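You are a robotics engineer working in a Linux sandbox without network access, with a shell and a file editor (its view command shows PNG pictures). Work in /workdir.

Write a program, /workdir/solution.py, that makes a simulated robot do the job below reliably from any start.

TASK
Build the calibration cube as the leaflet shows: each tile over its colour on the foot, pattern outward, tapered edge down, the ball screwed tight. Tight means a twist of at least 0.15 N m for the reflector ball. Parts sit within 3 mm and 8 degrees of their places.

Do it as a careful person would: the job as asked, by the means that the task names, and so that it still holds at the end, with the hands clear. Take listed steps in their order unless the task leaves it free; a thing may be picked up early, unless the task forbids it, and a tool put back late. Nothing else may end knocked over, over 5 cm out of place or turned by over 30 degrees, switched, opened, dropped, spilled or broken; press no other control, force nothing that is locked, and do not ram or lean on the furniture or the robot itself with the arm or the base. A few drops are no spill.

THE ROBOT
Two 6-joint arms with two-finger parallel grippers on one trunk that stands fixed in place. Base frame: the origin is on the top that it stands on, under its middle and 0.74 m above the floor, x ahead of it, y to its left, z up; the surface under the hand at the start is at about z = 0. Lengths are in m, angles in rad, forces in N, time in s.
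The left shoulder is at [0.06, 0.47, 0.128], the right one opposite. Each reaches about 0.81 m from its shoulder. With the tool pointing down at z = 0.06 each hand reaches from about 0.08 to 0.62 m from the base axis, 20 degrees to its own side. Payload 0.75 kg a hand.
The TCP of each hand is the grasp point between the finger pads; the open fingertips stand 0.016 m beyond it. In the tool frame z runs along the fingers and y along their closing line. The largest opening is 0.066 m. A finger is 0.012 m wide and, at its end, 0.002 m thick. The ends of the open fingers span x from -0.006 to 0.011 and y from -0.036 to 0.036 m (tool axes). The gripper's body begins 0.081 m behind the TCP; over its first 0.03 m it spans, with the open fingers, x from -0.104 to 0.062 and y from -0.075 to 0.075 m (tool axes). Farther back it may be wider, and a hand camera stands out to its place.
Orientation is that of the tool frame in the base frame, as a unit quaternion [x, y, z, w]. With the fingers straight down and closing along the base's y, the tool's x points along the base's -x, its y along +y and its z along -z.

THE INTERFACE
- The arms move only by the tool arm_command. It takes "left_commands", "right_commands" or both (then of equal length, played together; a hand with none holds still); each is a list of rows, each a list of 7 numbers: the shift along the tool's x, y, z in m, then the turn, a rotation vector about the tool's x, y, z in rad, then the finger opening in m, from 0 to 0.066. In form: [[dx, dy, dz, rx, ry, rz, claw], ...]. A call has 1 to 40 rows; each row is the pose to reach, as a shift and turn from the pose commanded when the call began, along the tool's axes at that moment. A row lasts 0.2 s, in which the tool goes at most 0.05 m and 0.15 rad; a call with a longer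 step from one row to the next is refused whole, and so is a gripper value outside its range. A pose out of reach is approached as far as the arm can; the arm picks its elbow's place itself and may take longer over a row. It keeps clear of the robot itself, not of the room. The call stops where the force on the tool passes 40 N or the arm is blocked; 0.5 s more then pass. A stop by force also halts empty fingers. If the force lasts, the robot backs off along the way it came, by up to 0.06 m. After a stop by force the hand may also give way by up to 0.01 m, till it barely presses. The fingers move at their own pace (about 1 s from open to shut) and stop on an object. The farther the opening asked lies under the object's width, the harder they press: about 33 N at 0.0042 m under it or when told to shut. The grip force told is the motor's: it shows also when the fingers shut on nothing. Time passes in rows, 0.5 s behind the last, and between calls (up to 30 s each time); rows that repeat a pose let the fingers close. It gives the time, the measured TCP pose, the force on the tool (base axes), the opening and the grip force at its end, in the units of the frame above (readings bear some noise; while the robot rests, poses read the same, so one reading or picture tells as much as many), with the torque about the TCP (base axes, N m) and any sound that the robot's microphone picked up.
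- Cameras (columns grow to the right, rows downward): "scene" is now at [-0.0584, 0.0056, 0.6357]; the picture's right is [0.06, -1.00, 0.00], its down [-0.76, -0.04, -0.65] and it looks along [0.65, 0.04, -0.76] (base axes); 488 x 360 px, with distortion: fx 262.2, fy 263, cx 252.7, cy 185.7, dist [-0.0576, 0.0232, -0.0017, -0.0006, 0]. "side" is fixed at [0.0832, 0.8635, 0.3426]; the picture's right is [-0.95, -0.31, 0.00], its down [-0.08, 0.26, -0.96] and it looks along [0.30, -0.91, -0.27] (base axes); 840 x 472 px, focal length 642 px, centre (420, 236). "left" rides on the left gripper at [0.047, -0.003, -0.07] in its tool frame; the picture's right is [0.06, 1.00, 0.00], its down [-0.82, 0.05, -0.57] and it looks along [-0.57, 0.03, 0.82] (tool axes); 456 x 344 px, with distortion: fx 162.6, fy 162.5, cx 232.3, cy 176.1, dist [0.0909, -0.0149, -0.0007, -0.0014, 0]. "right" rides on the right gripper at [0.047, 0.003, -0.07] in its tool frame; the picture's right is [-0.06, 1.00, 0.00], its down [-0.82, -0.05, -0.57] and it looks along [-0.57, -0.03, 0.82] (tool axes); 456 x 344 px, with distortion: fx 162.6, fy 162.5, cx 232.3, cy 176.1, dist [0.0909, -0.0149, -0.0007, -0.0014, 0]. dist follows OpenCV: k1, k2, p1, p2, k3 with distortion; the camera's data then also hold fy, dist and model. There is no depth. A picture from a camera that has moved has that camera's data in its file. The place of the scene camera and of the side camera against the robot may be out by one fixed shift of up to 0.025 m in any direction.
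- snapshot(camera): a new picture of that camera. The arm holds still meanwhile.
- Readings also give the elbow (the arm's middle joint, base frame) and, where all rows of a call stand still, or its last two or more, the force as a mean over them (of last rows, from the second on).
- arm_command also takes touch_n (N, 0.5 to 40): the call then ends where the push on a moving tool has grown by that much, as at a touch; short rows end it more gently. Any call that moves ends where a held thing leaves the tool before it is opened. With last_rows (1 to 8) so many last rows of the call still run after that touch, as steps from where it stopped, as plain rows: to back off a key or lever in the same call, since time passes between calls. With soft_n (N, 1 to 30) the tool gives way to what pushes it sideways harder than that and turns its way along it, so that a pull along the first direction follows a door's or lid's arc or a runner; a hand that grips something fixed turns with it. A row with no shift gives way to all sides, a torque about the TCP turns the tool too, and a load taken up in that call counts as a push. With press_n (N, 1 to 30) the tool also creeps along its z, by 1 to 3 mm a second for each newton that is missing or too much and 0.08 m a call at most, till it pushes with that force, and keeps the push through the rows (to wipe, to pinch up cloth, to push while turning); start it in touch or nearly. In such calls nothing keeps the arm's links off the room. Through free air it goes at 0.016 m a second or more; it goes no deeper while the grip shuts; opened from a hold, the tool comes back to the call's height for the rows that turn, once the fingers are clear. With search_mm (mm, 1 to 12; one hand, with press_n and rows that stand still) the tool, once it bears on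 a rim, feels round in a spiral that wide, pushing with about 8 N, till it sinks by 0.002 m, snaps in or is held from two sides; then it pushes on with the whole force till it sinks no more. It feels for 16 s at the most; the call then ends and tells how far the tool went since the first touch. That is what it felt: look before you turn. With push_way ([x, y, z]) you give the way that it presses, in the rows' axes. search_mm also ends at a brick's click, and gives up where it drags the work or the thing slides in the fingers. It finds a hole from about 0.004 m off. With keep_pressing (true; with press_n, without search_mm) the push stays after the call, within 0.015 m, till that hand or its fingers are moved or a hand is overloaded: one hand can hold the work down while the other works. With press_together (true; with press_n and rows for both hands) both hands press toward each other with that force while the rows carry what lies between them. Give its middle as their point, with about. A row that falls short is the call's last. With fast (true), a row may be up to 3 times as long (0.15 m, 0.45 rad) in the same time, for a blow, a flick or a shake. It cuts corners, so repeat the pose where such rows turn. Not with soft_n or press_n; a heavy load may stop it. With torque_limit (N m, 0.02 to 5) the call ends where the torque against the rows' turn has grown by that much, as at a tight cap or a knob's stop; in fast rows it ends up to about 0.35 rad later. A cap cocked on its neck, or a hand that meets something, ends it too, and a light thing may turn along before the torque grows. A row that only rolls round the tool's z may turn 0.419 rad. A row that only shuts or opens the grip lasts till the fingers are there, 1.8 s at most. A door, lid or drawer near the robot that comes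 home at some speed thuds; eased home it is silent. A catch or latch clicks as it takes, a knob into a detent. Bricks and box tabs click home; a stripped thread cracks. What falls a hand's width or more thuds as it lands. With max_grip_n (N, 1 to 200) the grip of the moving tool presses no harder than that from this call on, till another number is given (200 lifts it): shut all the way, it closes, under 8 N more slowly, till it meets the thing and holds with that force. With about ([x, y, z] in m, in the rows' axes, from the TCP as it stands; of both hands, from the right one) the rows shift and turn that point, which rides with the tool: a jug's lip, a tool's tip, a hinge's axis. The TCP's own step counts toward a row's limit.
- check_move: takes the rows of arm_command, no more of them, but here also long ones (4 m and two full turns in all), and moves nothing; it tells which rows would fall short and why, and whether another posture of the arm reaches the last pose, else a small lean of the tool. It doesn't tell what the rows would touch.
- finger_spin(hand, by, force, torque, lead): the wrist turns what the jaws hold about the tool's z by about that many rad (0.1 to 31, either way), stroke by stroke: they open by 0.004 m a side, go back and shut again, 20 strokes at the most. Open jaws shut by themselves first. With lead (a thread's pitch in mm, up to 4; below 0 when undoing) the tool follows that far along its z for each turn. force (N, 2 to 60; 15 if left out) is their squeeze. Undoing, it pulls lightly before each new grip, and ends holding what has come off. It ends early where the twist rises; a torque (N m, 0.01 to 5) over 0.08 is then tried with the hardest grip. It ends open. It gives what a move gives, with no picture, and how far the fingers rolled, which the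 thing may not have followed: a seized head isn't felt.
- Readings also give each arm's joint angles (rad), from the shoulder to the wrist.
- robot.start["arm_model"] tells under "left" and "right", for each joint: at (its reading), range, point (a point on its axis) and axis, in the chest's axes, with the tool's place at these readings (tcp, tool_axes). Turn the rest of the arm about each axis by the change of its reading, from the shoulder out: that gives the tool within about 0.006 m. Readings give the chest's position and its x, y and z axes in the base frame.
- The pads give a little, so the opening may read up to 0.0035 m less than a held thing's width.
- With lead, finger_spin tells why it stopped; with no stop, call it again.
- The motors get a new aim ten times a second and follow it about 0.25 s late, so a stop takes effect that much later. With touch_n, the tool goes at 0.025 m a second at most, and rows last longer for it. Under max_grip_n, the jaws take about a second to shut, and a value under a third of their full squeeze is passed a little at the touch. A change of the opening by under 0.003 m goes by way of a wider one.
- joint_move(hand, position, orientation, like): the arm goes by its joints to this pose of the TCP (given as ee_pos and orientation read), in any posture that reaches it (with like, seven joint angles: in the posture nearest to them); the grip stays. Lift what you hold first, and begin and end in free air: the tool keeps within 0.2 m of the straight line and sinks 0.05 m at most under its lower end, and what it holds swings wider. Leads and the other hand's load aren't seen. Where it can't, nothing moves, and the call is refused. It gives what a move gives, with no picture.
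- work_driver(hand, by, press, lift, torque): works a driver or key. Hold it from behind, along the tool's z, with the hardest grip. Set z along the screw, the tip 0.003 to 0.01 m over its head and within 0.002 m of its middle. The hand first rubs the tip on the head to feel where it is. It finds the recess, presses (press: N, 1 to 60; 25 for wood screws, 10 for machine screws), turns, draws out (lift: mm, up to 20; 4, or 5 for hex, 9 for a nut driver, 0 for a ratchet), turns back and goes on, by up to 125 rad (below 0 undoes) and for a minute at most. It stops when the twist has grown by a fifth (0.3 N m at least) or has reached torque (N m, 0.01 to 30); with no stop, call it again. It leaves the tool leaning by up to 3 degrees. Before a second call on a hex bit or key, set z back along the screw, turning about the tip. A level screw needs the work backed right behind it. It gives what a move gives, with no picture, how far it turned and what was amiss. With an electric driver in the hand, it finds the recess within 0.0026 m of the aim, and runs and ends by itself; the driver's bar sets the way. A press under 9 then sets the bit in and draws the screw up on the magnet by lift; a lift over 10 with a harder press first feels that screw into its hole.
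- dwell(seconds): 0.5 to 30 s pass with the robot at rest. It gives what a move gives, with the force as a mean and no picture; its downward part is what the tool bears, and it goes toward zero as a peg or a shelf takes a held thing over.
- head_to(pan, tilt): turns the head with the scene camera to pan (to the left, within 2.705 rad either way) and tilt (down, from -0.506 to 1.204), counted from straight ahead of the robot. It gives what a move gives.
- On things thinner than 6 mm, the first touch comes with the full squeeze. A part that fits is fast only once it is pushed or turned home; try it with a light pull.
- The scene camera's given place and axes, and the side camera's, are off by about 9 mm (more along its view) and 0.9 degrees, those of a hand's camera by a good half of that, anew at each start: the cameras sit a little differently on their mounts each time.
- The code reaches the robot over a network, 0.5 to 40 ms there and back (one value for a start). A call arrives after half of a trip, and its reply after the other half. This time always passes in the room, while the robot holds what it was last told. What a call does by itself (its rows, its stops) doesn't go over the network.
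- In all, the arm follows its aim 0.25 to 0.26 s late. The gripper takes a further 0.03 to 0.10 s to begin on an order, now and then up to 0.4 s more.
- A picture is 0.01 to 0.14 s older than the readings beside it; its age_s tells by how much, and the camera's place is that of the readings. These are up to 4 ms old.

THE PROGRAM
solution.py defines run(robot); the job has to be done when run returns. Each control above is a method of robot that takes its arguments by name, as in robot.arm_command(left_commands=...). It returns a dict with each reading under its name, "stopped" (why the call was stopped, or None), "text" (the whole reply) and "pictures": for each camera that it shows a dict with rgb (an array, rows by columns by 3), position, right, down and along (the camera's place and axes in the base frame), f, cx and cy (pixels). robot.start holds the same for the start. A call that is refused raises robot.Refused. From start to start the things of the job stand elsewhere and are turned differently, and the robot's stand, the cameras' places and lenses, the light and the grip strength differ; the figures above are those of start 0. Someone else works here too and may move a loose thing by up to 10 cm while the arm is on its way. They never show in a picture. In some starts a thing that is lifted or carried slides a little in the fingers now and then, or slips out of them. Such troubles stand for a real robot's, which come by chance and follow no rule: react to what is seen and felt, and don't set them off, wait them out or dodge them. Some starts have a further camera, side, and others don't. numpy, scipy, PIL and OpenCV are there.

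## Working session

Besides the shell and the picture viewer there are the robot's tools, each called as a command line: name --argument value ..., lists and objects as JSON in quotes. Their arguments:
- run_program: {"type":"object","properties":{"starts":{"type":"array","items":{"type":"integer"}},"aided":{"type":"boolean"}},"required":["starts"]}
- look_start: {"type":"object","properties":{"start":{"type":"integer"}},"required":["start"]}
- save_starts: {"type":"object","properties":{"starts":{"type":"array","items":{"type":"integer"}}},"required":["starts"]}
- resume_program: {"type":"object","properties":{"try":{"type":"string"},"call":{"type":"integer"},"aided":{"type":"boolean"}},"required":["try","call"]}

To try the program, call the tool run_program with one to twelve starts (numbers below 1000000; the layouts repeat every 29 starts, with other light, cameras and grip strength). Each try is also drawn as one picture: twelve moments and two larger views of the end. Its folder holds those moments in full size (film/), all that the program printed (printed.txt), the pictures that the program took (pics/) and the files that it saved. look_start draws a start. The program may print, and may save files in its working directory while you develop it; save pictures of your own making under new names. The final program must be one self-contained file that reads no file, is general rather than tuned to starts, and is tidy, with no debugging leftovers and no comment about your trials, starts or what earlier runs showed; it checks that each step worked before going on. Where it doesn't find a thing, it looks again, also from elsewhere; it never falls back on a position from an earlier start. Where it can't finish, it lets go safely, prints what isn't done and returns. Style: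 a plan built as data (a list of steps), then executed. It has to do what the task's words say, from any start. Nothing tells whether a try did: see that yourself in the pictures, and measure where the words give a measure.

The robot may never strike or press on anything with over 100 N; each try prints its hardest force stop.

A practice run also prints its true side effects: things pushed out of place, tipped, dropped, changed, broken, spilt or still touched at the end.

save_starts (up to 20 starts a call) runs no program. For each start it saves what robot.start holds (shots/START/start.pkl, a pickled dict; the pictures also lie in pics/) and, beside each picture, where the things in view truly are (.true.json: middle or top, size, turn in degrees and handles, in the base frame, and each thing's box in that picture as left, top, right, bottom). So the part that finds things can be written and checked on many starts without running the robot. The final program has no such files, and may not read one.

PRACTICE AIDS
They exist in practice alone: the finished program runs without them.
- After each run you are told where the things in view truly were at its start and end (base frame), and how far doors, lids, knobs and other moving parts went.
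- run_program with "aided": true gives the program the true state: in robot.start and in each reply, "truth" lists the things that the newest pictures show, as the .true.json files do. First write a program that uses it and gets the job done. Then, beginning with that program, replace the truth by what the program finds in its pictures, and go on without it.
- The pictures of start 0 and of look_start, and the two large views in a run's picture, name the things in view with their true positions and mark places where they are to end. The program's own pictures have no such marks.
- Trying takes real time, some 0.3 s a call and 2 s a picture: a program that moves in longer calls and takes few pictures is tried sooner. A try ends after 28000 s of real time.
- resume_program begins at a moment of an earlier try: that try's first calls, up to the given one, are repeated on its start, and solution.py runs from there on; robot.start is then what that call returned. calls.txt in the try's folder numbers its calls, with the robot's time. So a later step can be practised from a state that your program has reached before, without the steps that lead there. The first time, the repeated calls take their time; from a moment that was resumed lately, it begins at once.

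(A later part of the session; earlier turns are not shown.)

View /workdir/view/a.png

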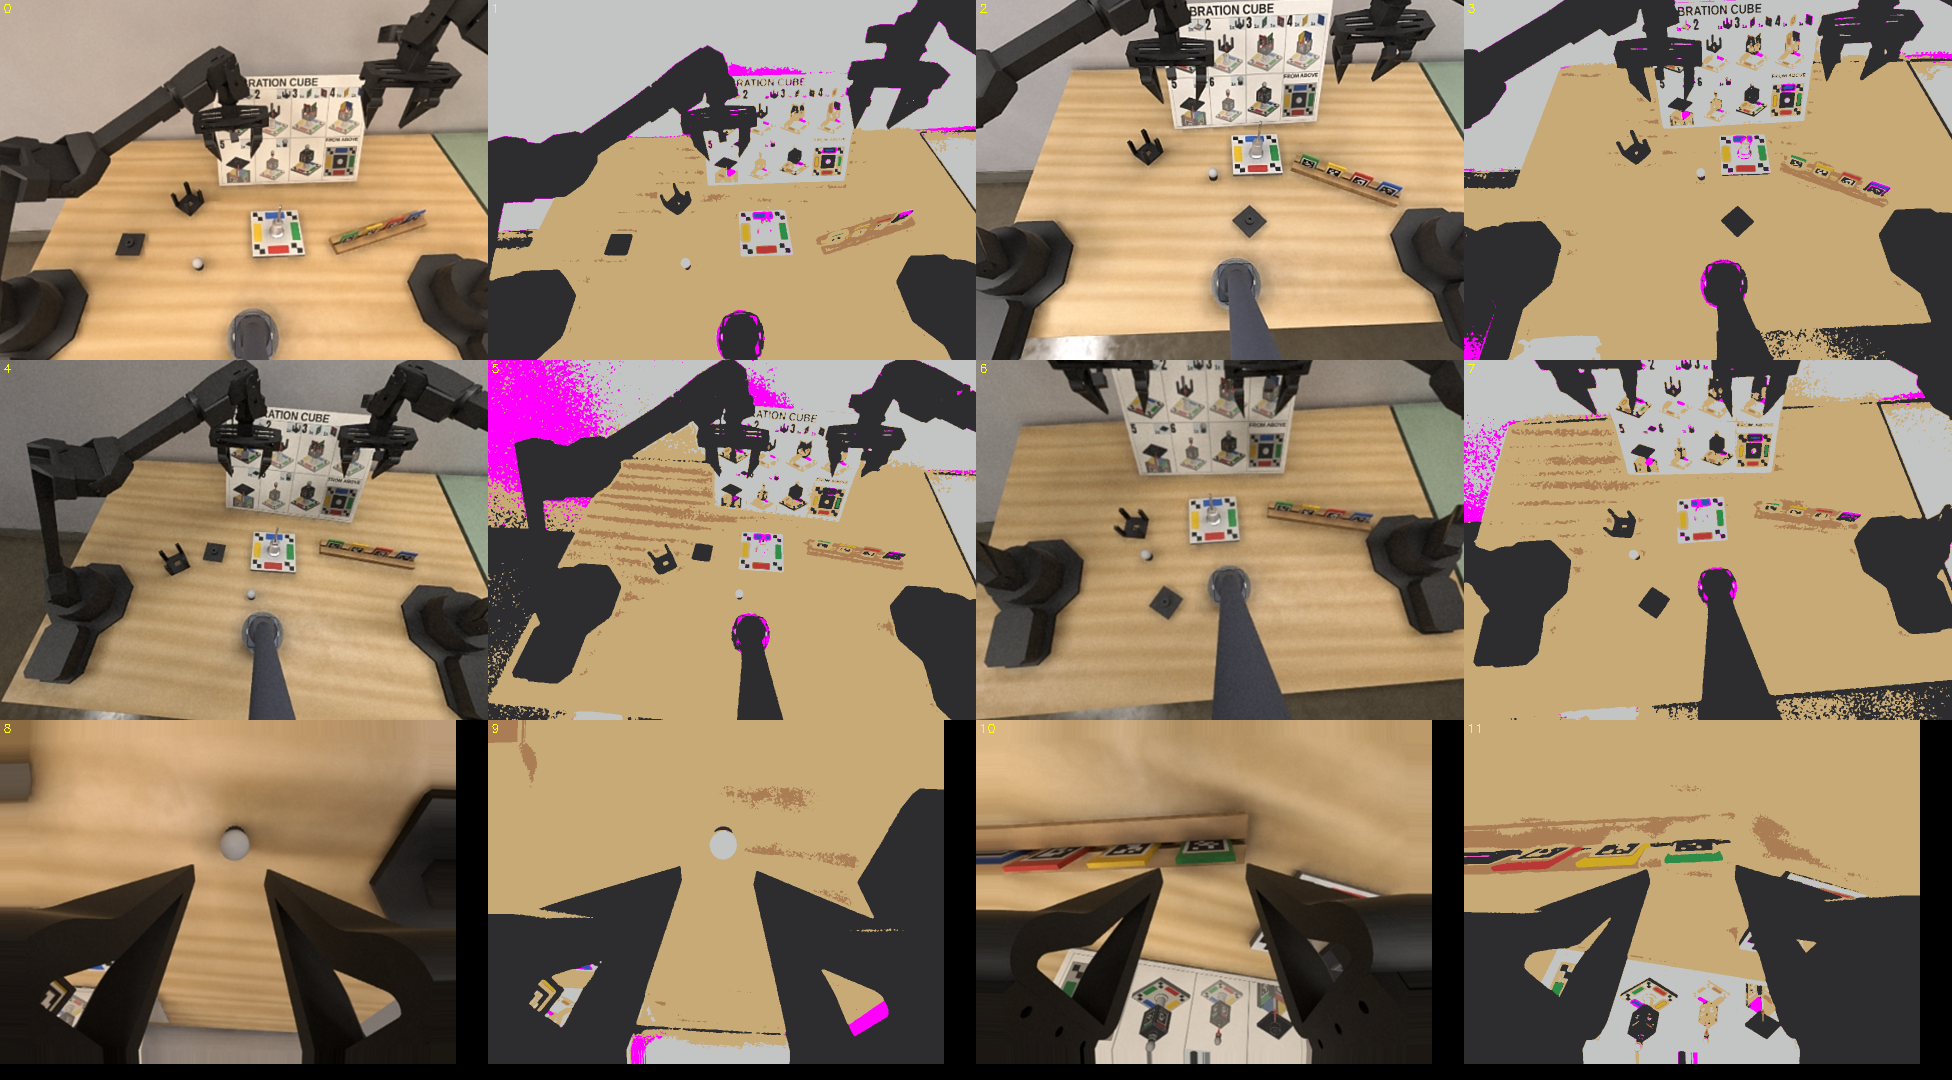

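run_program --starts '[0,5,6,8,14,16,18,20,23,24,25,26]' --aided true

```text
start 0: the program ran to its end; ended at 9 s after 6 calls; force stops 0; side effects: none; picture: runs/018_start0/film.png
truly, at the start (base frame, m): cube frame middle [0.41, 0.25, 0.028], turned 109.0 degrees; red marker tile middle [0.232, -0.238, 0.031], turned -118.0 degrees; green marker tile middle [0.293, -0.122, 0.031], turned -118.0 degrees; blue marker tile middle [0.201, -0.297, 0.031], turned -118.0 degrees; yellow marker tile middle [0.262, -0.18, 0.031], turned -118.0 degrees; cube lid middle [0.192, 0.252, 0.009], turned 110.0 degrees; reflector ball middle [0.294, 0.402, 0.019], turned 178.0 degrees; calibration cube leaflet middle [0.528, -0.037, 0.133], turned -97.0 degrees; target foot middle [0.288, 0.078, 0.069], turned -90.0 degrees; tile holder middle [0.247, -0.209, 0.009], turned -118.0 degrees
truly, at the end (base frame, m): cube frame middle [0.41, 0.25, 0.028], turned 109.0 degrees; red marker tile middle [0.232, -0.238, 0.031], turned -118.0 degrees; green marker tile middle [0.293, -0.122, 0.031], turned -118.0 degrees; blue marker tile middle [0.201, -0.297, 0.031], turned -118.0 degrees; yellow marker tile middle [0.262, -0.18, 0.031], turned -118.0 degrees; cube lid middle [0.192, 0.252, 0.009], turned 110.0 degrees; reflector ball middle [0.294, 0.402, 0.019], turned 178.0 degrees; tile holder middle [0.247, -0.209, 0.009], turned -118.0 degrees
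[-0.18 -0.28  1.83 -0.    1.6  -0.18] [0.06 0.47 0.13] [[ 0.    0.   -1.  ]
 [ 0.76  0.65  0.  ]
 [ 0.76  0.65  0.  ]
 [-0.64  0.75 -0.15]
 [ 0.76  0.65 -0.  ]
 [ 0.01 -0.01  1.  ]] [[0.06 0.47 0.08]
 [0.06 0.47 0.13]
 [0.11 0.42 0.43]
 [0.23 0.27 0.45]
 [0.3  0.19 0.47]
 [0.3  0.19 0.36]]
[-0.18 -0.28  1.83 -0.    1.59 -0.18] [ 0.06 -0.47  0.13] [[ 0.    0.    1.  ]
 [-0.83  0.55  0.  ]
 [-0.83  0.55  0.  ]
 [ 0.51  0.77  0.39]
 [-0.83  0.55  0.  ]
 [-0.01 -0.01 -1.  ]] [[ 0.06 -0.47  0.08]
 [ 0.06 -0.47  0.13]
 [ 0.2  -0.26  0.3 ]
 [ 0.3  -0.11  0.38]
 [ 0.35 -0.03  0.42]
 [ 0.35 -0.03  0.31]]

start 5: the program ran to its end; ended at 8 s after 6 calls; force stops 0; side effects: none; picture: runs/018_start5/film.png
truly, at the start (base frame, m): cube frame middle [0.358, 0.225, 0.028], turned 140.0 degrees; red marker tile middle [0.234, -0.321, 0.031], turned -116.0 degrees; green marker tile middle [0.291, -0.203, 0.031], turned -116.0 degrees; blue marker tile middle [0.205, -0.381, 0.031], turned -116.0 degrees; yellow marker tile middle [0.262, -0.262, 0.031], turned -116.0 degrees; cube lid middle [0.146, -0.041, 0.009], turned 41.0 degrees; reflector ball middle [0.273, 0.045, 0.019], turned 21.0 degrees; target foot middle [0.338, -0.072, 0.069], turned -90.0 degrees; tile holder middle [0.248, -0.292, 0.009], turned -116.0 degrees; calibration cube leaflet middle [0.543, -0.049, 0.133], turned -88.0 degrees
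truly, at the end (base frame, m): cube frame middle [0.358, 0.225, 0.028], turned 140.0 degrees; red marker tile middle [0.234, -0.321, 0.031], turned -116.0 degrees; green marker tile middle [0.291, -0.203, 0.031], turned -116.0 degrees; blue marker tile middle [0.205, -0.381, 0.031], turned -116.0 degrees; yellow marker tile middle [0.262, -0.262, 0.031], turned -116.0 degrees; cube lid middle [0.146, -0.041, 0.009], turned 41.0 degrees; reflector ball middle [0.273, 0.045, 0.019], turned 21.0 degrees; tile holder middle [0.248, -0.292, 0.009], turned -116.0 degrees
[-0.18 -0.28  1.83 -0.    1.59 -0.18] [0.06 0.47 0.13] [[ 0.    0.   -1.  ]
 [ 0.8   0.6   0.  ]
 [ 0.8   0.6   0.  ]
 [-0.59  0.8  -0.12]
 [ 0.8   0.6  -0.  ]
 [ 0.01 -0.01  1.  ]] [[0.06 0.47 0.08]
 [0.06 0.47 0.13]
 [0.16 0.33 0.38]
 [0.28 0.17 0.4 ]
 [0.34 0.09 0.42]
 [0.34 0.09 0.31]]
[-0.18 -0.28  1.83 -0.    1.59 -0.18] [ 0.06 -0.47  0.13] [[ 0.    0.    1.  ]
 [-0.63  0.78  0.  ]
 [-0.63  0.78  0.  ]
 [ 0.77  0.62  0.12]
 [-0.63  0.78  0.  ]
 [-0.01 -0.01 -1.  ]] [[ 0.06 -0.47  0.08]
 [ 0.06 -0.47  0.13]
 [ 0.11 -0.43  0.43]
 [ 0.26 -0.31  0.45]
 [ 0.34 -0.25  0.47]
 [ 0.34 -0.25  0.36]]

start 6: the program ran to its end; ended at 7 s after 6 calls; force stops 0; side effects: none; picture: runs/018_start6/film.png
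truly, at the start (base frame, m): cube frame middle [0.324, 0.305, 0.028], turned -47.0 degrees; red marker tile middle [0.235, -0.228, 0.031], turned -62.0 degrees; green marker tile middle [0.173, -0.112, 0.031], turned -62.0 degrees; blue marker tile middle [0.266, -0.287, 0.031], turned -62.0 degrees; yellow marker tile middle [0.204, -0.17, 0.031], turned -62.0 degrees; cube lid middle [0.362, -0.098, 0.009], turned 160.0 degrees; reflector ball middle [0.223, 0.256, 0.019], turned 61.0 degrees; target foot middle [0.288, 0.078, 0.069], turned -90.0 degrees; tile holder middle [0.22, -0.199, 0.009], turned -62.0 degrees; calibration cube leaflet middle [0.552, 0.076, 0.133], turned -89.0 degrees
truly, at the end (base frame, m): cube frame middle [0.324, 0.305, 0.028], turned -47.0 degrees; red marker tile middle [0.235, -0.228, 0.031], turned -62.0 degrees; green marker tile middle [0.173, -0.112, 0.031], turned -62.0 degrees; blue marker tile middle [0.266, -0.287, 0.031], turned -62.0 degrees; yellow marker tile middle [0.204, -0.17, 0.031], turned -62.0 degrees; cube lid middle [0.362, -0.098, 0.009], turned 160.0 degrees; reflector ball middle [0.223, 0.256, 0.019], turned 61.0 degrees; tile holder middle [0.22, -0.199, 0.009], turned -62.0 degrees
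[-0.18 -0.28  1.83 -0.    1.59 -0.18] [0.06 0.47 0.13] [[ 0.    0.   -1.  ]
 [ 0.23  0.97  0.  ]
 [ 0.23  0.97  0.  ]
 [-0.97  0.23 -0.07]
 [ 0.23  0.97  0.  ]
 [ 0.01 -0.    1.  ]] [[0.06 0.47 0.08]
 [0.06 0.47 0.13]
 [0.14 0.45 0.42]
 [0.33 0.41 0.44]
 [0.43 0.38 0.44]
 [0.43 0.38 0.34]]
[-0.18 -0.28  1.83 -0.    1.59 -0.18] [ 0.06 -0.47  0.13] [[ 0.    0.    1.  ]
 [-0.89  0.45  0.  ]
 [-0.89  0.45  0.  ]
 [ 0.44  0.87  0.23]
 [-0.89  0.45  0.  ]
 [-0.01 -0.02 -1.  ]] [[ 0.06 -0.47  0.08]
 [ 0.06 -0.47  0.13]
 [ 0.16 -0.28  0.35]
 [ 0.25 -0.1   0.39]
 [ 0.29 -0.02  0.41]
 [ 0.29 -0.02  0.31]]

start 8: the program ran to its end; ended at 8 s after 6 calls; force stops 0; side effects: none; picture: runs/018_start8/film.png
truly, at the start (base frame, m): cube frame middle [0.197, 0.056, 0.028], turned 105.0 degrees; red marker tile middle [0.301, -0.293, 0.031], turned -62.0 degrees; green marker tile middle [0.239, -0.176, 0.031], turned -62.0 degrees; blue marker tile middle [0.332, -0.351, 0.031], turned -62.0 degrees; yellow marker tile middle [0.27, -0.234, 0.031], turned -62.0 degrees; cube lid middle [0.444, 0.203, 0.009], turned 108.0 degrees; reflector ball middle [0.372, 0.226, 0.019], turned -113.0 degrees; tile holder middle [0.286, -0.263, 0.009], turned -62.0 degrees; calibration cube leaflet middle [0.557, -0.11, 0.133], turned -101.0 degrees; target foot middle [0.338, -0.022, 0.069], turned -90.0 degrees
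truly, at the end (base frame, m): cube frame middle [0.197, 0.056, 0.028], turned 105.0 degrees; red marker tile middle [0.301, -0.293, 0.031], turned -62.0 degrees; green marker tile middle [0.239, -0.176, 0.031], turned -62.0 degrees; blue marker tile middle [0.332, -0.351, 0.031], turned -62.0 degrees; yellow marker tile middle [0.27, -0.234, 0.031], turned -62.0 degrees; cube lid middle [0.444, 0.203, 0.009], turned 108.0 degrees; reflector ball middle [0.372, 0.226, 0.019], turned -113.0 degrees; tile holder middle [0.286, -0.263, 0.009], turned -62.0 degrees
[-0.18 -0.28  1.83 -0.    1.59 -0.18] [0.06 0.47 0.13] [[ 0.    0.   -1.  ]
 [ 0.79  0.62  0.  ]
 [ 0.79  0.62  0.  ]
 [-0.62  0.79 -0.05]
 [ 0.79  0.62  0.  ]
 [ 0.01 -0.01  1.  ]] [[0.06 0.47 0.08]
 [0.06 0.47 0.13]
 [0.15 0.36 0.4 ]
 [0.27 0.2  0.41]
 [0.33 0.12 0.42]
 [0.33 0.13 0.31]]
[-0.18 -0.28  1.83 -0.    1.6  -0.18] [ 0.06 -0.47  0.13] [[ 0.    0.    1.  ]
 [-0.67  0.74  0.  ]
 [-0.67  0.74  0.  ]
 [ 0.74  0.67  0.03]
 [-0.67  0.74 -0.  ]
 [-0.01 -0.01 -1.  ]] [[ 0.06 -0.47  0.08]
 [ 0.06 -0.47  0.13]
 [ 0.15 -0.39  0.41]
 [ 0.3  -0.25  0.41]
 [ 0.37 -0.19  0.42]
 [ 0.37 -0.19  0.31]]

start 14: the program ran to its end; ended at 8 s after 6 calls; force stops 0; side effects: none; picture: runs/018_start14/film.png
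truly, at the start (base frame, m): cube frame middle [0.183, 0.238, 0.028], turned 171.0 degrees; red marker tile middle [0.169, -0.285, 0.031], turned -103.0 degrees; green marker tile middle [0.199, -0.157, 0.031], turned -103.0 degrees; blue marker tile middle [0.153, -0.35, 0.031], turned -103.0 degrees; yellow marker tile middle [0.184, -0.221, 0.031], turned -103.0 degrees; cube lid middle [-0.02, 0.154, 0.009], turned -127.0 degrees; reflector ball middle [0.098, 0.201, 0.019], turned 72.0 degrees; calibration cube leaflet middle [0.433, 0.02, 0.133], turned -93.0 degrees; target foot middle [0.188, 0.028, 0.069], turned -90.0 degrees; tile holder middle [0.176, -0.253, 0.009], turned -103.0 degrees
truly, at the end (base frame, m): cube frame middle [0.183, 0.238, 0.028], turned 171.0 degrees; red marker tile middle [0.169, -0.285, 0.031], turned -103.0 degrees; green marker tile middle [0.199, -0.157, 0.031], turned -103.0 degrees; blue marker tile middle [0.153, -0.35, 0.031], turned -103.0 degrees; yellow marker tile middle [0.184, -0.221, 0.031], turned -103.0 degrees; cube lid middle [-0.02, 0.154, 0.009], turned -127.0 degrees; reflector ball middle [0.098, 0.201, 0.019], turned 72.0 degrees; tile holder middle [0.176, -0.253, 0.009], turned -103.0 degrees
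[-0.18 -0.28  1.83 -0.    1.59 -0.18] [0.06 0.47 0.13] [[ 0.    0.   -1.  ]
 [ 0.77  0.64  0.  ]
 [ 0.77  0.64  0.  ]
 [-0.63  0.76 -0.15]
 [ 0.77  0.64 -0.  ]
 [ 0.01 -0.01  1.  ]] [[0.06 0.47 0.08]
 [0.06 0.47 0.13]
 [0.12 0.4  0.42]
 [0.25 0.25 0.45]
 [0.31 0.17 0.46]
 [0.31 0.17 0.36]]
[-0.18 -0.28  1.83 -0.    1.6  -0.18] [ 0.06 -0.47  0.13] [[ 0.    0.    1.  ]
 [-0.8   0.59  0.  ]
 [-0.8   0.59  0.  ]
 [ 0.59  0.8   0.12]
 [-0.8   0.59  0.  ]
 [-0.01 -0.01 -1.  ]] [[ 0.06 -0.47  0.08]
 [ 0.06 -0.47  0.13]
 [ 0.16 -0.33  0.38]
 [ 0.28 -0.17  0.4 ]
 [ 0.34 -0.09  0.42]
 [ 0.34 -0.09  0.31]]

start 16: the program ran to its end; ended at 8 s after 6 calls; force stops 0; side effects: none; picture: runs/018_start16/film.png
truly, at the start (base frame, m): cube frame middle [0.076, 0.223, 0.028], turned 38.0 degrees; red marker tile middle [0.295, -0.199, 0.031], turned -76.0 degrees; green marker tile middle [0.264, -0.071, 0.031], turned -76.0 degrees; blue marker tile middle [0.311, -0.263, 0.031], turned -76.0 degrees; yellow marker tile middle [0.279, -0.135, 0.031], turned -76.0 degrees; cube lid middle [0.296, 0.251, 0.009], turned -157.0 degrees; reflector ball middle [0.214, 0.215, 0.019], turned -125.0 degrees; tile holder middle [0.287, -0.167, 0.009], turned -76.0 degrees; target foot middle [0.238, 0.078, 0.069], turned -90.0 degrees; calibration cube leaflet middle [0.483, 0.079, 0.133], turned -96.0 degrees
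truly, at the end (base frame, m): cube frame middle [0.076, 0.223, 0.028], turned 38.0 degrees; red marker tile middle [0.295, -0.199, 0.031], turned -76.0 degrees; green marker tile middle [0.264, -0.071, 0.031], turned -76.0 degrees; blue marker tile middle [0.311, -0.263, 0.031], turned -76.0 degrees; yellow marker tile middle [0.279, -0.135, 0.031], turned -76.0 degrees; cube lid middle [0.296, 0.251, 0.009], turned -157.0 degrees; reflector ball middle [0.214, 0.215, 0.019], turned -125.0 degrees; tile holder middle [0.287, -0.167, 0.009], turned -76.0 degrees
[-0.18 -0.28  1.83 -0.    1.59 -0.18] [0.06 0.47 0.13] [[ 0.    0.   -1.  ]
 [ 0.61  0.79  0.  ]
 [ 0.61  0.79  0.  ]
 [-0.77  0.6  -0.22]
 [ 0.61  0.79 -0.  ]
 [ 0.01 -0.01  1.  ]] [[0.06 0.47 0.08]
 [0.06 0.47 0.13]
 [0.09 0.45 0.43]
 [0.25 0.33 0.47]
 [0.32 0.27 0.5 ]
 [0.32 0.27 0.39]]
[-0.18 -0.28  1.83 -0.    1.59 -0.18] [ 0.06 -0.47  0.13] [[ 0.    0.    1.  ]
 [-0.88  0.47  0.  ]
 [-0.88  0.47  0.  ]
 [ 0.44  0.84  0.31]
 [-0.88  0.47  0.  ]
 [-0.01 -0.01 -1.  ]] [[ 0.06 -0.47  0.08]
 [ 0.06 -0.47  0.13]
 [ 0.15 -0.29  0.36]
 [ 0.24 -0.12  0.42]
 [ 0.29 -0.04  0.45]
 [ 0.29 -0.04  0.35]]

start 18: the program ran to its end; ended at 8 s after 6 calls; force stops 0; side effects: none; picture: runs/018_start18/film.png
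truly, at the start (base frame, m): cube frame middle [0.271, 0.104, 0.028], turned 85.0 degrees; red marker tile middle [0.241, -0.374, 0.031], turned -84.0 degrees; green marker tile middle [0.227, -0.243, 0.031], turned -84.0 degrees; blue marker tile middle [0.248, -0.44, 0.031], turned -84.0 degrees; yellow marker tile middle [0.234, -0.308, 0.031], turned -84.0 degrees; cube lid middle [0.366, -0.206, 0.009], turned 18.0 degrees; reflector ball middle [0.296, 0.035, 0.019], turned -153.0 degrees; target foot middle [0.288, -0.072, 0.069], turned -90.0 degrees; tile holder middle [0.238, -0.341, 0.009], turned -84.0 degrees; calibration cube leaflet middle [0.551, -0.086, 0.133], turned -91.0 degrees
truly, at the end (base frame, m): cube frame middle [0.271, 0.104, 0.028], turned 85.0 degrees; red marker tile middle [0.241, -0.374, 0.031], turned -84.0 degrees; green marker tile middle [0.227, -0.243, 0.031], turned -84.0 degrees; blue marker tile middle [0.248, -0.44, 0.031], turned -84.0 degrees; yellow marker tile middle [0.234, -0.308, 0.031], turned -84.0 degrees; cube lid middle [0.366, -0.206, 0.009], turned 18.0 degrees; reflector ball middle [0.296, 0.035, 0.019], turned -153.0 degrees; tile holder middle [0.238, -0.341, 0.009], turned -84.0 degrees
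[-0.18 -0.28  1.83 -0.    1.59 -0.18] [0.06 0.47 0.13] [[ 0.    0.   -1.  ]
 [ 0.89  0.45  0.  ]
 [ 0.89  0.45  0.  ]
 [-0.44  0.87 -0.24]
 [ 0.89  0.45 -0.  ]
 [ 0.01 -0.02  1.  ]] [[0.06 0.47 0.08]
 [0.06 0.47 0.13]
 [0.16 0.28 0.34]
 [0.24 0.1  0.39]
 [0.29 0.02 0.41]
 [0.29 0.02 0.31]]
[-0.18 -0.28  1.83 -0.    1.59 -0.18] [ 0.06 -0.47  0.13] [[ 0.    0.    1.  ]
 [-0.51  0.86  0.  ]
 [-0.51  0.86  0.  ]
 [ 0.86  0.51  0.07]
 [-0.51  0.86 -0.  ]
 [-0.01 -0.01 -1.  ]] [[ 0.06 -0.47  0.08]
 [ 0.06 -0.47  0.13]
 [ 0.11 -0.44  0.43]
 [ 0.28 -0.34  0.44]
 [ 0.37 -0.29  0.45]
 [ 0.37 -0.29  0.35]]

start 20: the program ran to its end; ended at 8 s after 6 calls; force stops 0; side effects: none; picture: runs/018_start20/film.png
truly, at the start (base frame, m): cube frame middle [0.321, 0.227, 0.028], turned 168.0 degrees; red marker tile middle [0.429, -0.265, 0.031], turned -94.0 degrees; green marker tile middle [0.438, -0.133, 0.031], turned -94.0 degrees; blue marker tile middle [0.424, -0.331, 0.031], turned -94.0 degrees; yellow marker tile middle [0.433, -0.199, 0.031], turned -94.0 degrees; cube lid middle [0.141, 0.057, 0.009], turned 17.0 degrees; reflector ball middle [0.396, 0.218, 0.019], turned 120.0 degrees; target foot middle [0.338, 0.028, 0.069], turned -90.0 degrees; tile holder middle [0.431, -0.232, 0.009], turned -94.0 degrees; calibration cube leaflet middle [0.601, 0.02, 0.133], turned -89.0 degrees
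truly, at the end (base frame, m): cube frame middle [0.321, 0.227, 0.028], turned 168.0 degrees; red marker tile middle [0.429, -0.265, 0.031], turned -94.0 degrees; green marker tile middle [0.438, -0.133, 0.031], turned -94.0 degrees; blue marker tile middle [0.424, -0.331, 0.031], turned -94.0 degrees; yellow marker tile middle [0.433, -0.199, 0.031], turned -94.0 degrees; cube lid middle [0.141, 0.057, 0.009], turned 17.0 degrees; reflector ball middle [0.396, 0.218, 0.019], turned 120.0 degrees; tile holder middle [0.431, -0.232, 0.009], turned -94.0 degrees
[-0.18 -0.28  1.83 -0.    1.59 -0.18] [0.06 0.47 0.13] [[ 0.    0.   -1.  ]
 [ 0.78  0.62  0.  ]
 [ 0.78  0.62  0.  ]
 [-0.62  0.78 -0.04]
 [ 0.78  0.62  0.  ]
 [ 0.01 -0.01  1.  ]] [[0.06 0.47 0.08]
 [0.06 0.47 0.13]
 [0.14 0.37 0.4 ]
 [0.27 0.21 0.41]
 [0.33 0.13 0.42]
 [0.33 0.13 0.31]]
[-0.18 -0.28  1.83 -0.    1.59 -0.18] [ 0.06 -0.47  0.13] [[ 0.    0.    1.  ]
 [-0.79  0.61  0.  ]
 [-0.79  0.61  0.  ]
 [ 0.61  0.79  0.08]
 [-0.79  0.61  0.  ]
 [-0.01 -0.01 -1.  ]] [[ 0.06 -0.47  0.08]
 [ 0.06 -0.47  0.13]
 [ 0.15 -0.35  0.39]
 [ 0.28 -0.19  0.41]
 [ 0.34 -0.11  0.42]
 [ 0.33 -0.11  0.31]]

start 23: the program ran to its end; ended at 9 s after 6 calls; force stops 0; side effects: none; picture: runs/018_start23/film.png
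truly, at the start (base frame, m): cube frame middle [0.373, 0.129, 0.028], turned 142.0 degrees; red marker tile middle [0.408, -0.393, 0.031], turned -80.0 degrees; green marker tile middle [0.384, -0.263, 0.031], turned -80.0 degrees; blue marker tile middle [0.42, -0.458, 0.031], turned -80.0 degrees; yellow marker tile middle [0.396, -0.328, 0.031], turned -80.0 degrees; cube lid middle [0.262, -0.213, 0.009], turned -138.0 degrees; reflector ball middle [0.176, -0.017, 0.019], turned 33.0 degrees; target foot middle [0.338, -0.072, 0.069], turned -90.0 degrees; tile holder middle [0.402, -0.36, 0.009], turned -80.0 degrees; calibration cube leaflet middle [0.582, -0.113, 0.133], turned -91.0 degrees
truly, at the end (base frame, m): cube frame middle [0.373, 0.129, 0.028], turned 142.0 degrees; red marker tile middle [0.408, -0.393, 0.031], turned -80.0 degrees; green marker tile middle [0.384, -0.263, 0.031], turned -80.0 degrees; blue marker tile middle [0.42, -0.458, 0.031], turned -80.0 degrees; yellow marker tile middle [0.396, -0.328, 0.031], turned -80.0 degrees; cube lid middle [0.262, -0.213, 0.009], turned -138.0 degrees; reflector ball middle [0.176, -0.017, 0.019], turned 33.0 degrees; tile holder middle [0.402, -0.36, 0.009], turned -80.0 degrees
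[-0.18 -0.28  1.83 -0.    1.59 -0.18] [0.06 0.47 0.13] [[ 0.    0.   -1.  ]
 [ 0.9   0.44  0.  ]
 [ 0.9   0.44  0.  ]
 [-0.41  0.84 -0.35]
 [ 0.9   0.44 -0.  ]
 [ 0.01 -0.02  1.  ]] [[ 0.06  0.47  0.08]
 [ 0.06  0.47  0.13]
 [ 0.17  0.25  0.31]
 [ 0.25  0.08  0.38]
 [ 0.29 -0.    0.41]
 [ 0.29 -0.    0.31]]
[-0.18 -0.28  1.83 -0.    1.59 -0.18] [ 0.06 -0.47  0.13] [[ 0.    0.    1.  ]
 [-0.63  0.78  0.  ]
 [-0.63  0.78  0.  ]
 [ 0.78  0.63 -0.04]
 [-0.63  0.78 -0.  ]
 [-0.01 -0.01 -1.  ]] [[ 0.06 -0.47  0.08]
 [ 0.06 -0.47  0.13]
 [ 0.1  -0.43  0.43]
 [ 0.26 -0.31  0.42]
 [ 0.34 -0.25  0.42]
 [ 0.34 -0.25  0.31]]

start 24: the program ran to its end; ended at 8 s after 6 calls; force stops 0; side effects: none; picture: runs/018_start24/film.png
truly, at the start (base frame, m): cube frame middle [0.104, -0.041, 0.028], turned -96.0 degrees; red marker tile middle [0.319, -0.27, 0.031], turned -112.0 degrees; green marker tile middle [0.369, -0.148, 0.031], turned -112.0 degrees; blue marker tile middle [0.294, -0.331, 0.031], turned -112.0 degrees; yellow marker tile middle [0.344, -0.209, 0.031], turned -112.0 degrees; cube lid middle [0.448, 0.237, 0.009], turned 97.0 degrees; reflector ball middle [0.268, 0.092, 0.019], turned 135.0 degrees; target foot middle [0.288, -0.022, 0.069], turned -90.0 degrees; tile holder middle [0.332, -0.239, 0.009], turned -112.0 degrees; calibration cube leaflet middle [0.526, -0.051, 0.133], turned -91.0 degrees
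truly, at the end (base frame, m): cube frame middle [0.104, -0.041, 0.028], turned -96.0 degrees; red marker tile middle [0.319, -0.27, 0.031], turned -112.0 degrees; green marker tile middle [0.369, -0.148, 0.031], turned -112.0 degrees; blue marker tile middle [0.294, -0.331, 0.031], turned -112.0 degrees; yellow marker tile middle [0.344, -0.209, 0.031], turned -112.0 degrees; cube lid middle [0.448, 0.237, 0.009], turned 97.0 degrees; reflector ball middle [0.268, 0.092, 0.019], turned 135.0 degrees; tile holder middle [0.332, -0.239, 0.009], turned -112.0 degrees
[-0.18 -0.28  1.83 -0.    1.59 -0.18] [0.06 0.47 0.13] [[ 0.    0.   -1.  ]
 [ 0.88  0.48  0.  ]
 [ 0.88  0.48  0.  ]
 [-0.46  0.83 -0.31]
 [ 0.88  0.48 -0.  ]
 [ 0.01 -0.01  1.  ]] [[0.06 0.47 0.08]
 [0.06 0.47 0.13]
 [0.15 0.32 0.38]
 [0.24 0.15 0.44]
 [0.28 0.07 0.47]
 [0.28 0.07 0.37]]
[-0.18 -0.28  1.83 -0.    1.59 -0.18] [ 0.06 -0.47  0.13] [[ 0.    0.    1.  ]
 [-0.61  0.8   0.  ]
 [-0.61  0.8   0.  ]
 [ 0.77  0.59  0.24]
 [-0.61  0.8  -0.  ]
 [-0.01 -0.01 -1.  ]] [[ 0.06 -0.47  0.08]
 [ 0.06 -0.47  0.13]
 [ 0.08 -0.45  0.43]
 [ 0.24 -0.34  0.48]
 [ 0.31 -0.28  0.5 ]
 [ 0.31 -0.28  0.4 ]]

start 25: the program ran to its end; ended at 8 s after 6 calls; force stops 0; side effects: none; picture: runs/018_start25/film.png
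truly, at the start (base frame, m): cube frame middle [0.151, 0.19, 0.028], turned -176.0 degrees; red marker tile middle [0.247, -0.3, 0.031], turned -108.0 degrees; green marker tile middle [0.289, -0.174, 0.031], turned -108.0 degrees; blue marker tile middle [0.226, -0.362, 0.031], turned -108.0 degrees; yellow marker tile middle [0.268, -0.237, 0.031], turned -108.0 degrees; cube lid middle [0.28, 0.408, 0.009], turned -15.0 degrees; reflector ball middle [0.322, 0.133, 0.019], turned -171.0 degrees; calibration cube leaflet middle [0.478, -0.013, 0.133], turned -86.0 degrees; target foot middle [0.238, 0.028, 0.069], turned -90.0 degrees; tile holder middle [0.258, -0.268, 0.009], turned -108.0 degrees
truly, at the end (base frame, m): cube frame middle [0.151, 0.19, 0.028], turned -176.0 degrees; red marker tile middle [0.247, -0.3, 0.031], turned -108.0 degrees; green marker tile middle [0.289, -0.174, 0.031], turned -108.0 degrees; blue marker tile middle [0.226, -0.362, 0.031], turned -108.0 degrees; yellow marker tile middle [0.268, -0.237, 0.031], turned -108.0 degrees; cube lid middle [0.28, 0.408, 0.009], turned -15.0 degrees; reflector ball middle [0.322, 0.133, 0.019], turned -171.0 degrees; tile holder middle [0.258, -0.268, 0.009], turned -108.0 degrees
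[-0.18 -0.28  1.83 -0.    1.59 -0.18] [0.06 0.47 0.13] [[ 0.    0.   -1.  ]
 [ 0.8   0.6   0.  ]
 [ 0.8   0.6   0.  ]
 [-0.6   0.79 -0.1 ]
 [ 0.8   0.6   0.  ]
 [ 0.01 -0.01  1.  ]] [[0.06 0.47 0.08]
 [0.06 0.47 0.13]
 [0.16 0.34 0.39]
 [0.28 0.18 0.41]
 [0.34 0.1  0.42]
 [0.34 0.1  0.31]]
[-0.18 -0.28  1.83 -0.    1.59 -0.18] [ 0.06 -0.47  0.13] [[ 0.    0.    1.  ]
 [-0.78  0.63  0.  ]
 [-0.78  0.63  0.  ]
 [ 0.63  0.78  0.02]
 [-0.78  0.63  0.  ]
 [-0.01 -0.01 -1.  ]] [[ 0.06 -0.47  0.08]
 [ 0.06 -0.47  0.13]
 [ 0.14 -0.38  0.41]
 [ 0.26 -0.22  0.41]
 [ 0.32 -0.14  0.42]
 [ 0.32 -0.14  0.31]]

start 26: the program ran to its end; ended at 8 s after 6 calls; force stops 0; side effects: none; picture: runs/018_start26/film.png
truly, at the start (base frame, m): cube frame middle [0.349, 0.255, 0.028], turned -129.0 degrees; red marker tile middle [0.326, -0.287, 0.031], turned -75.0 degrees; green marker tile middle [0.292, -0.159, 0.031], turned -75.0 degrees; blue marker tile middle [0.343, -0.351, 0.031], turned -75.0 degrees; yellow marker tile middle [0.309, -0.223, 0.031], turned -75.0 degrees; cube lid middle [0.119, 0.073, 0.009], turned -68.0 degrees; reflector ball middle [0.455, -0.045, 0.019], turned 148.0 degrees; target foot middle [0.338, 0.028, 0.069], turned -90.0 degrees; tile holder middle [0.318, -0.255, 0.009], turned -75.0 degrees; calibration cube leaflet middle [0.598, -0.021, 0.133], turned -88.0 degrees
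truly, at the end (base frame, m): cube frame middle [0.349, 0.255, 0.028], turned -129.0 degrees; red marker tile middle [0.326, -0.287, 0.031], turned -75.0 degrees; green marker tile middle [0.292, -0.159, 0.031], turned -75.0 degrees; blue marker tile middle [0.343, -0.351, 0.031], turned -75.0 degrees; yellow marker tile middle [0.309, -0.223, 0.031], turned -75.0 degrees; cube lid middle [0.119, 0.073, 0.009], turned -68.0 degrees; reflector ball middle [0.455, -0.045, 0.019], turned 148.0 degrees; tile holder middle [0.318, -0.255, 0.009], turned -75.0 degrees
[-0.18 -0.28  1.83 -0.    1.59 -0.18] [0.06 0.47 0.13] [[ 0.    0.   -1.  ]
 [ 0.79  0.62  0.  ]
 [ 0.79  0.62  0.  ]
 [-0.62  0.78 -0.05]
 [ 0.79  0.62  0.  ]
 [ 0.01 -0.01  1.  ]] [[0.06 0.47 0.08]
 [0.06 0.47 0.13]
 [0.14 0.36 0.4 ]
 [0.27 0.21 0.41]
 [0.33 0.13 0.42]
 [0.33 0.13 0.31]]
[-0.18 -0.28  1.83 -0.    1.59 -0.18] [ 0.06 -0.47  0.13] [[ 0.    0.    1.  ]
 [-0.77  0.63  0.  ]
 [-0.77  0.63  0.  ]
 [ 0.63  0.77  0.14]
 [-0.77  0.63 -0.  ]
 [-0.01 -0.01 -1.  ]] [[ 0.06 -0.47  0.08]
 [ 0.06 -0.47  0.13]
 [ 0.13 -0.39  0.41]
 [ 0.25 -0.23  0.44]
 [ 0.32 -0.16  0.46]
 [ 0.32 -0.16  0.35]]
```

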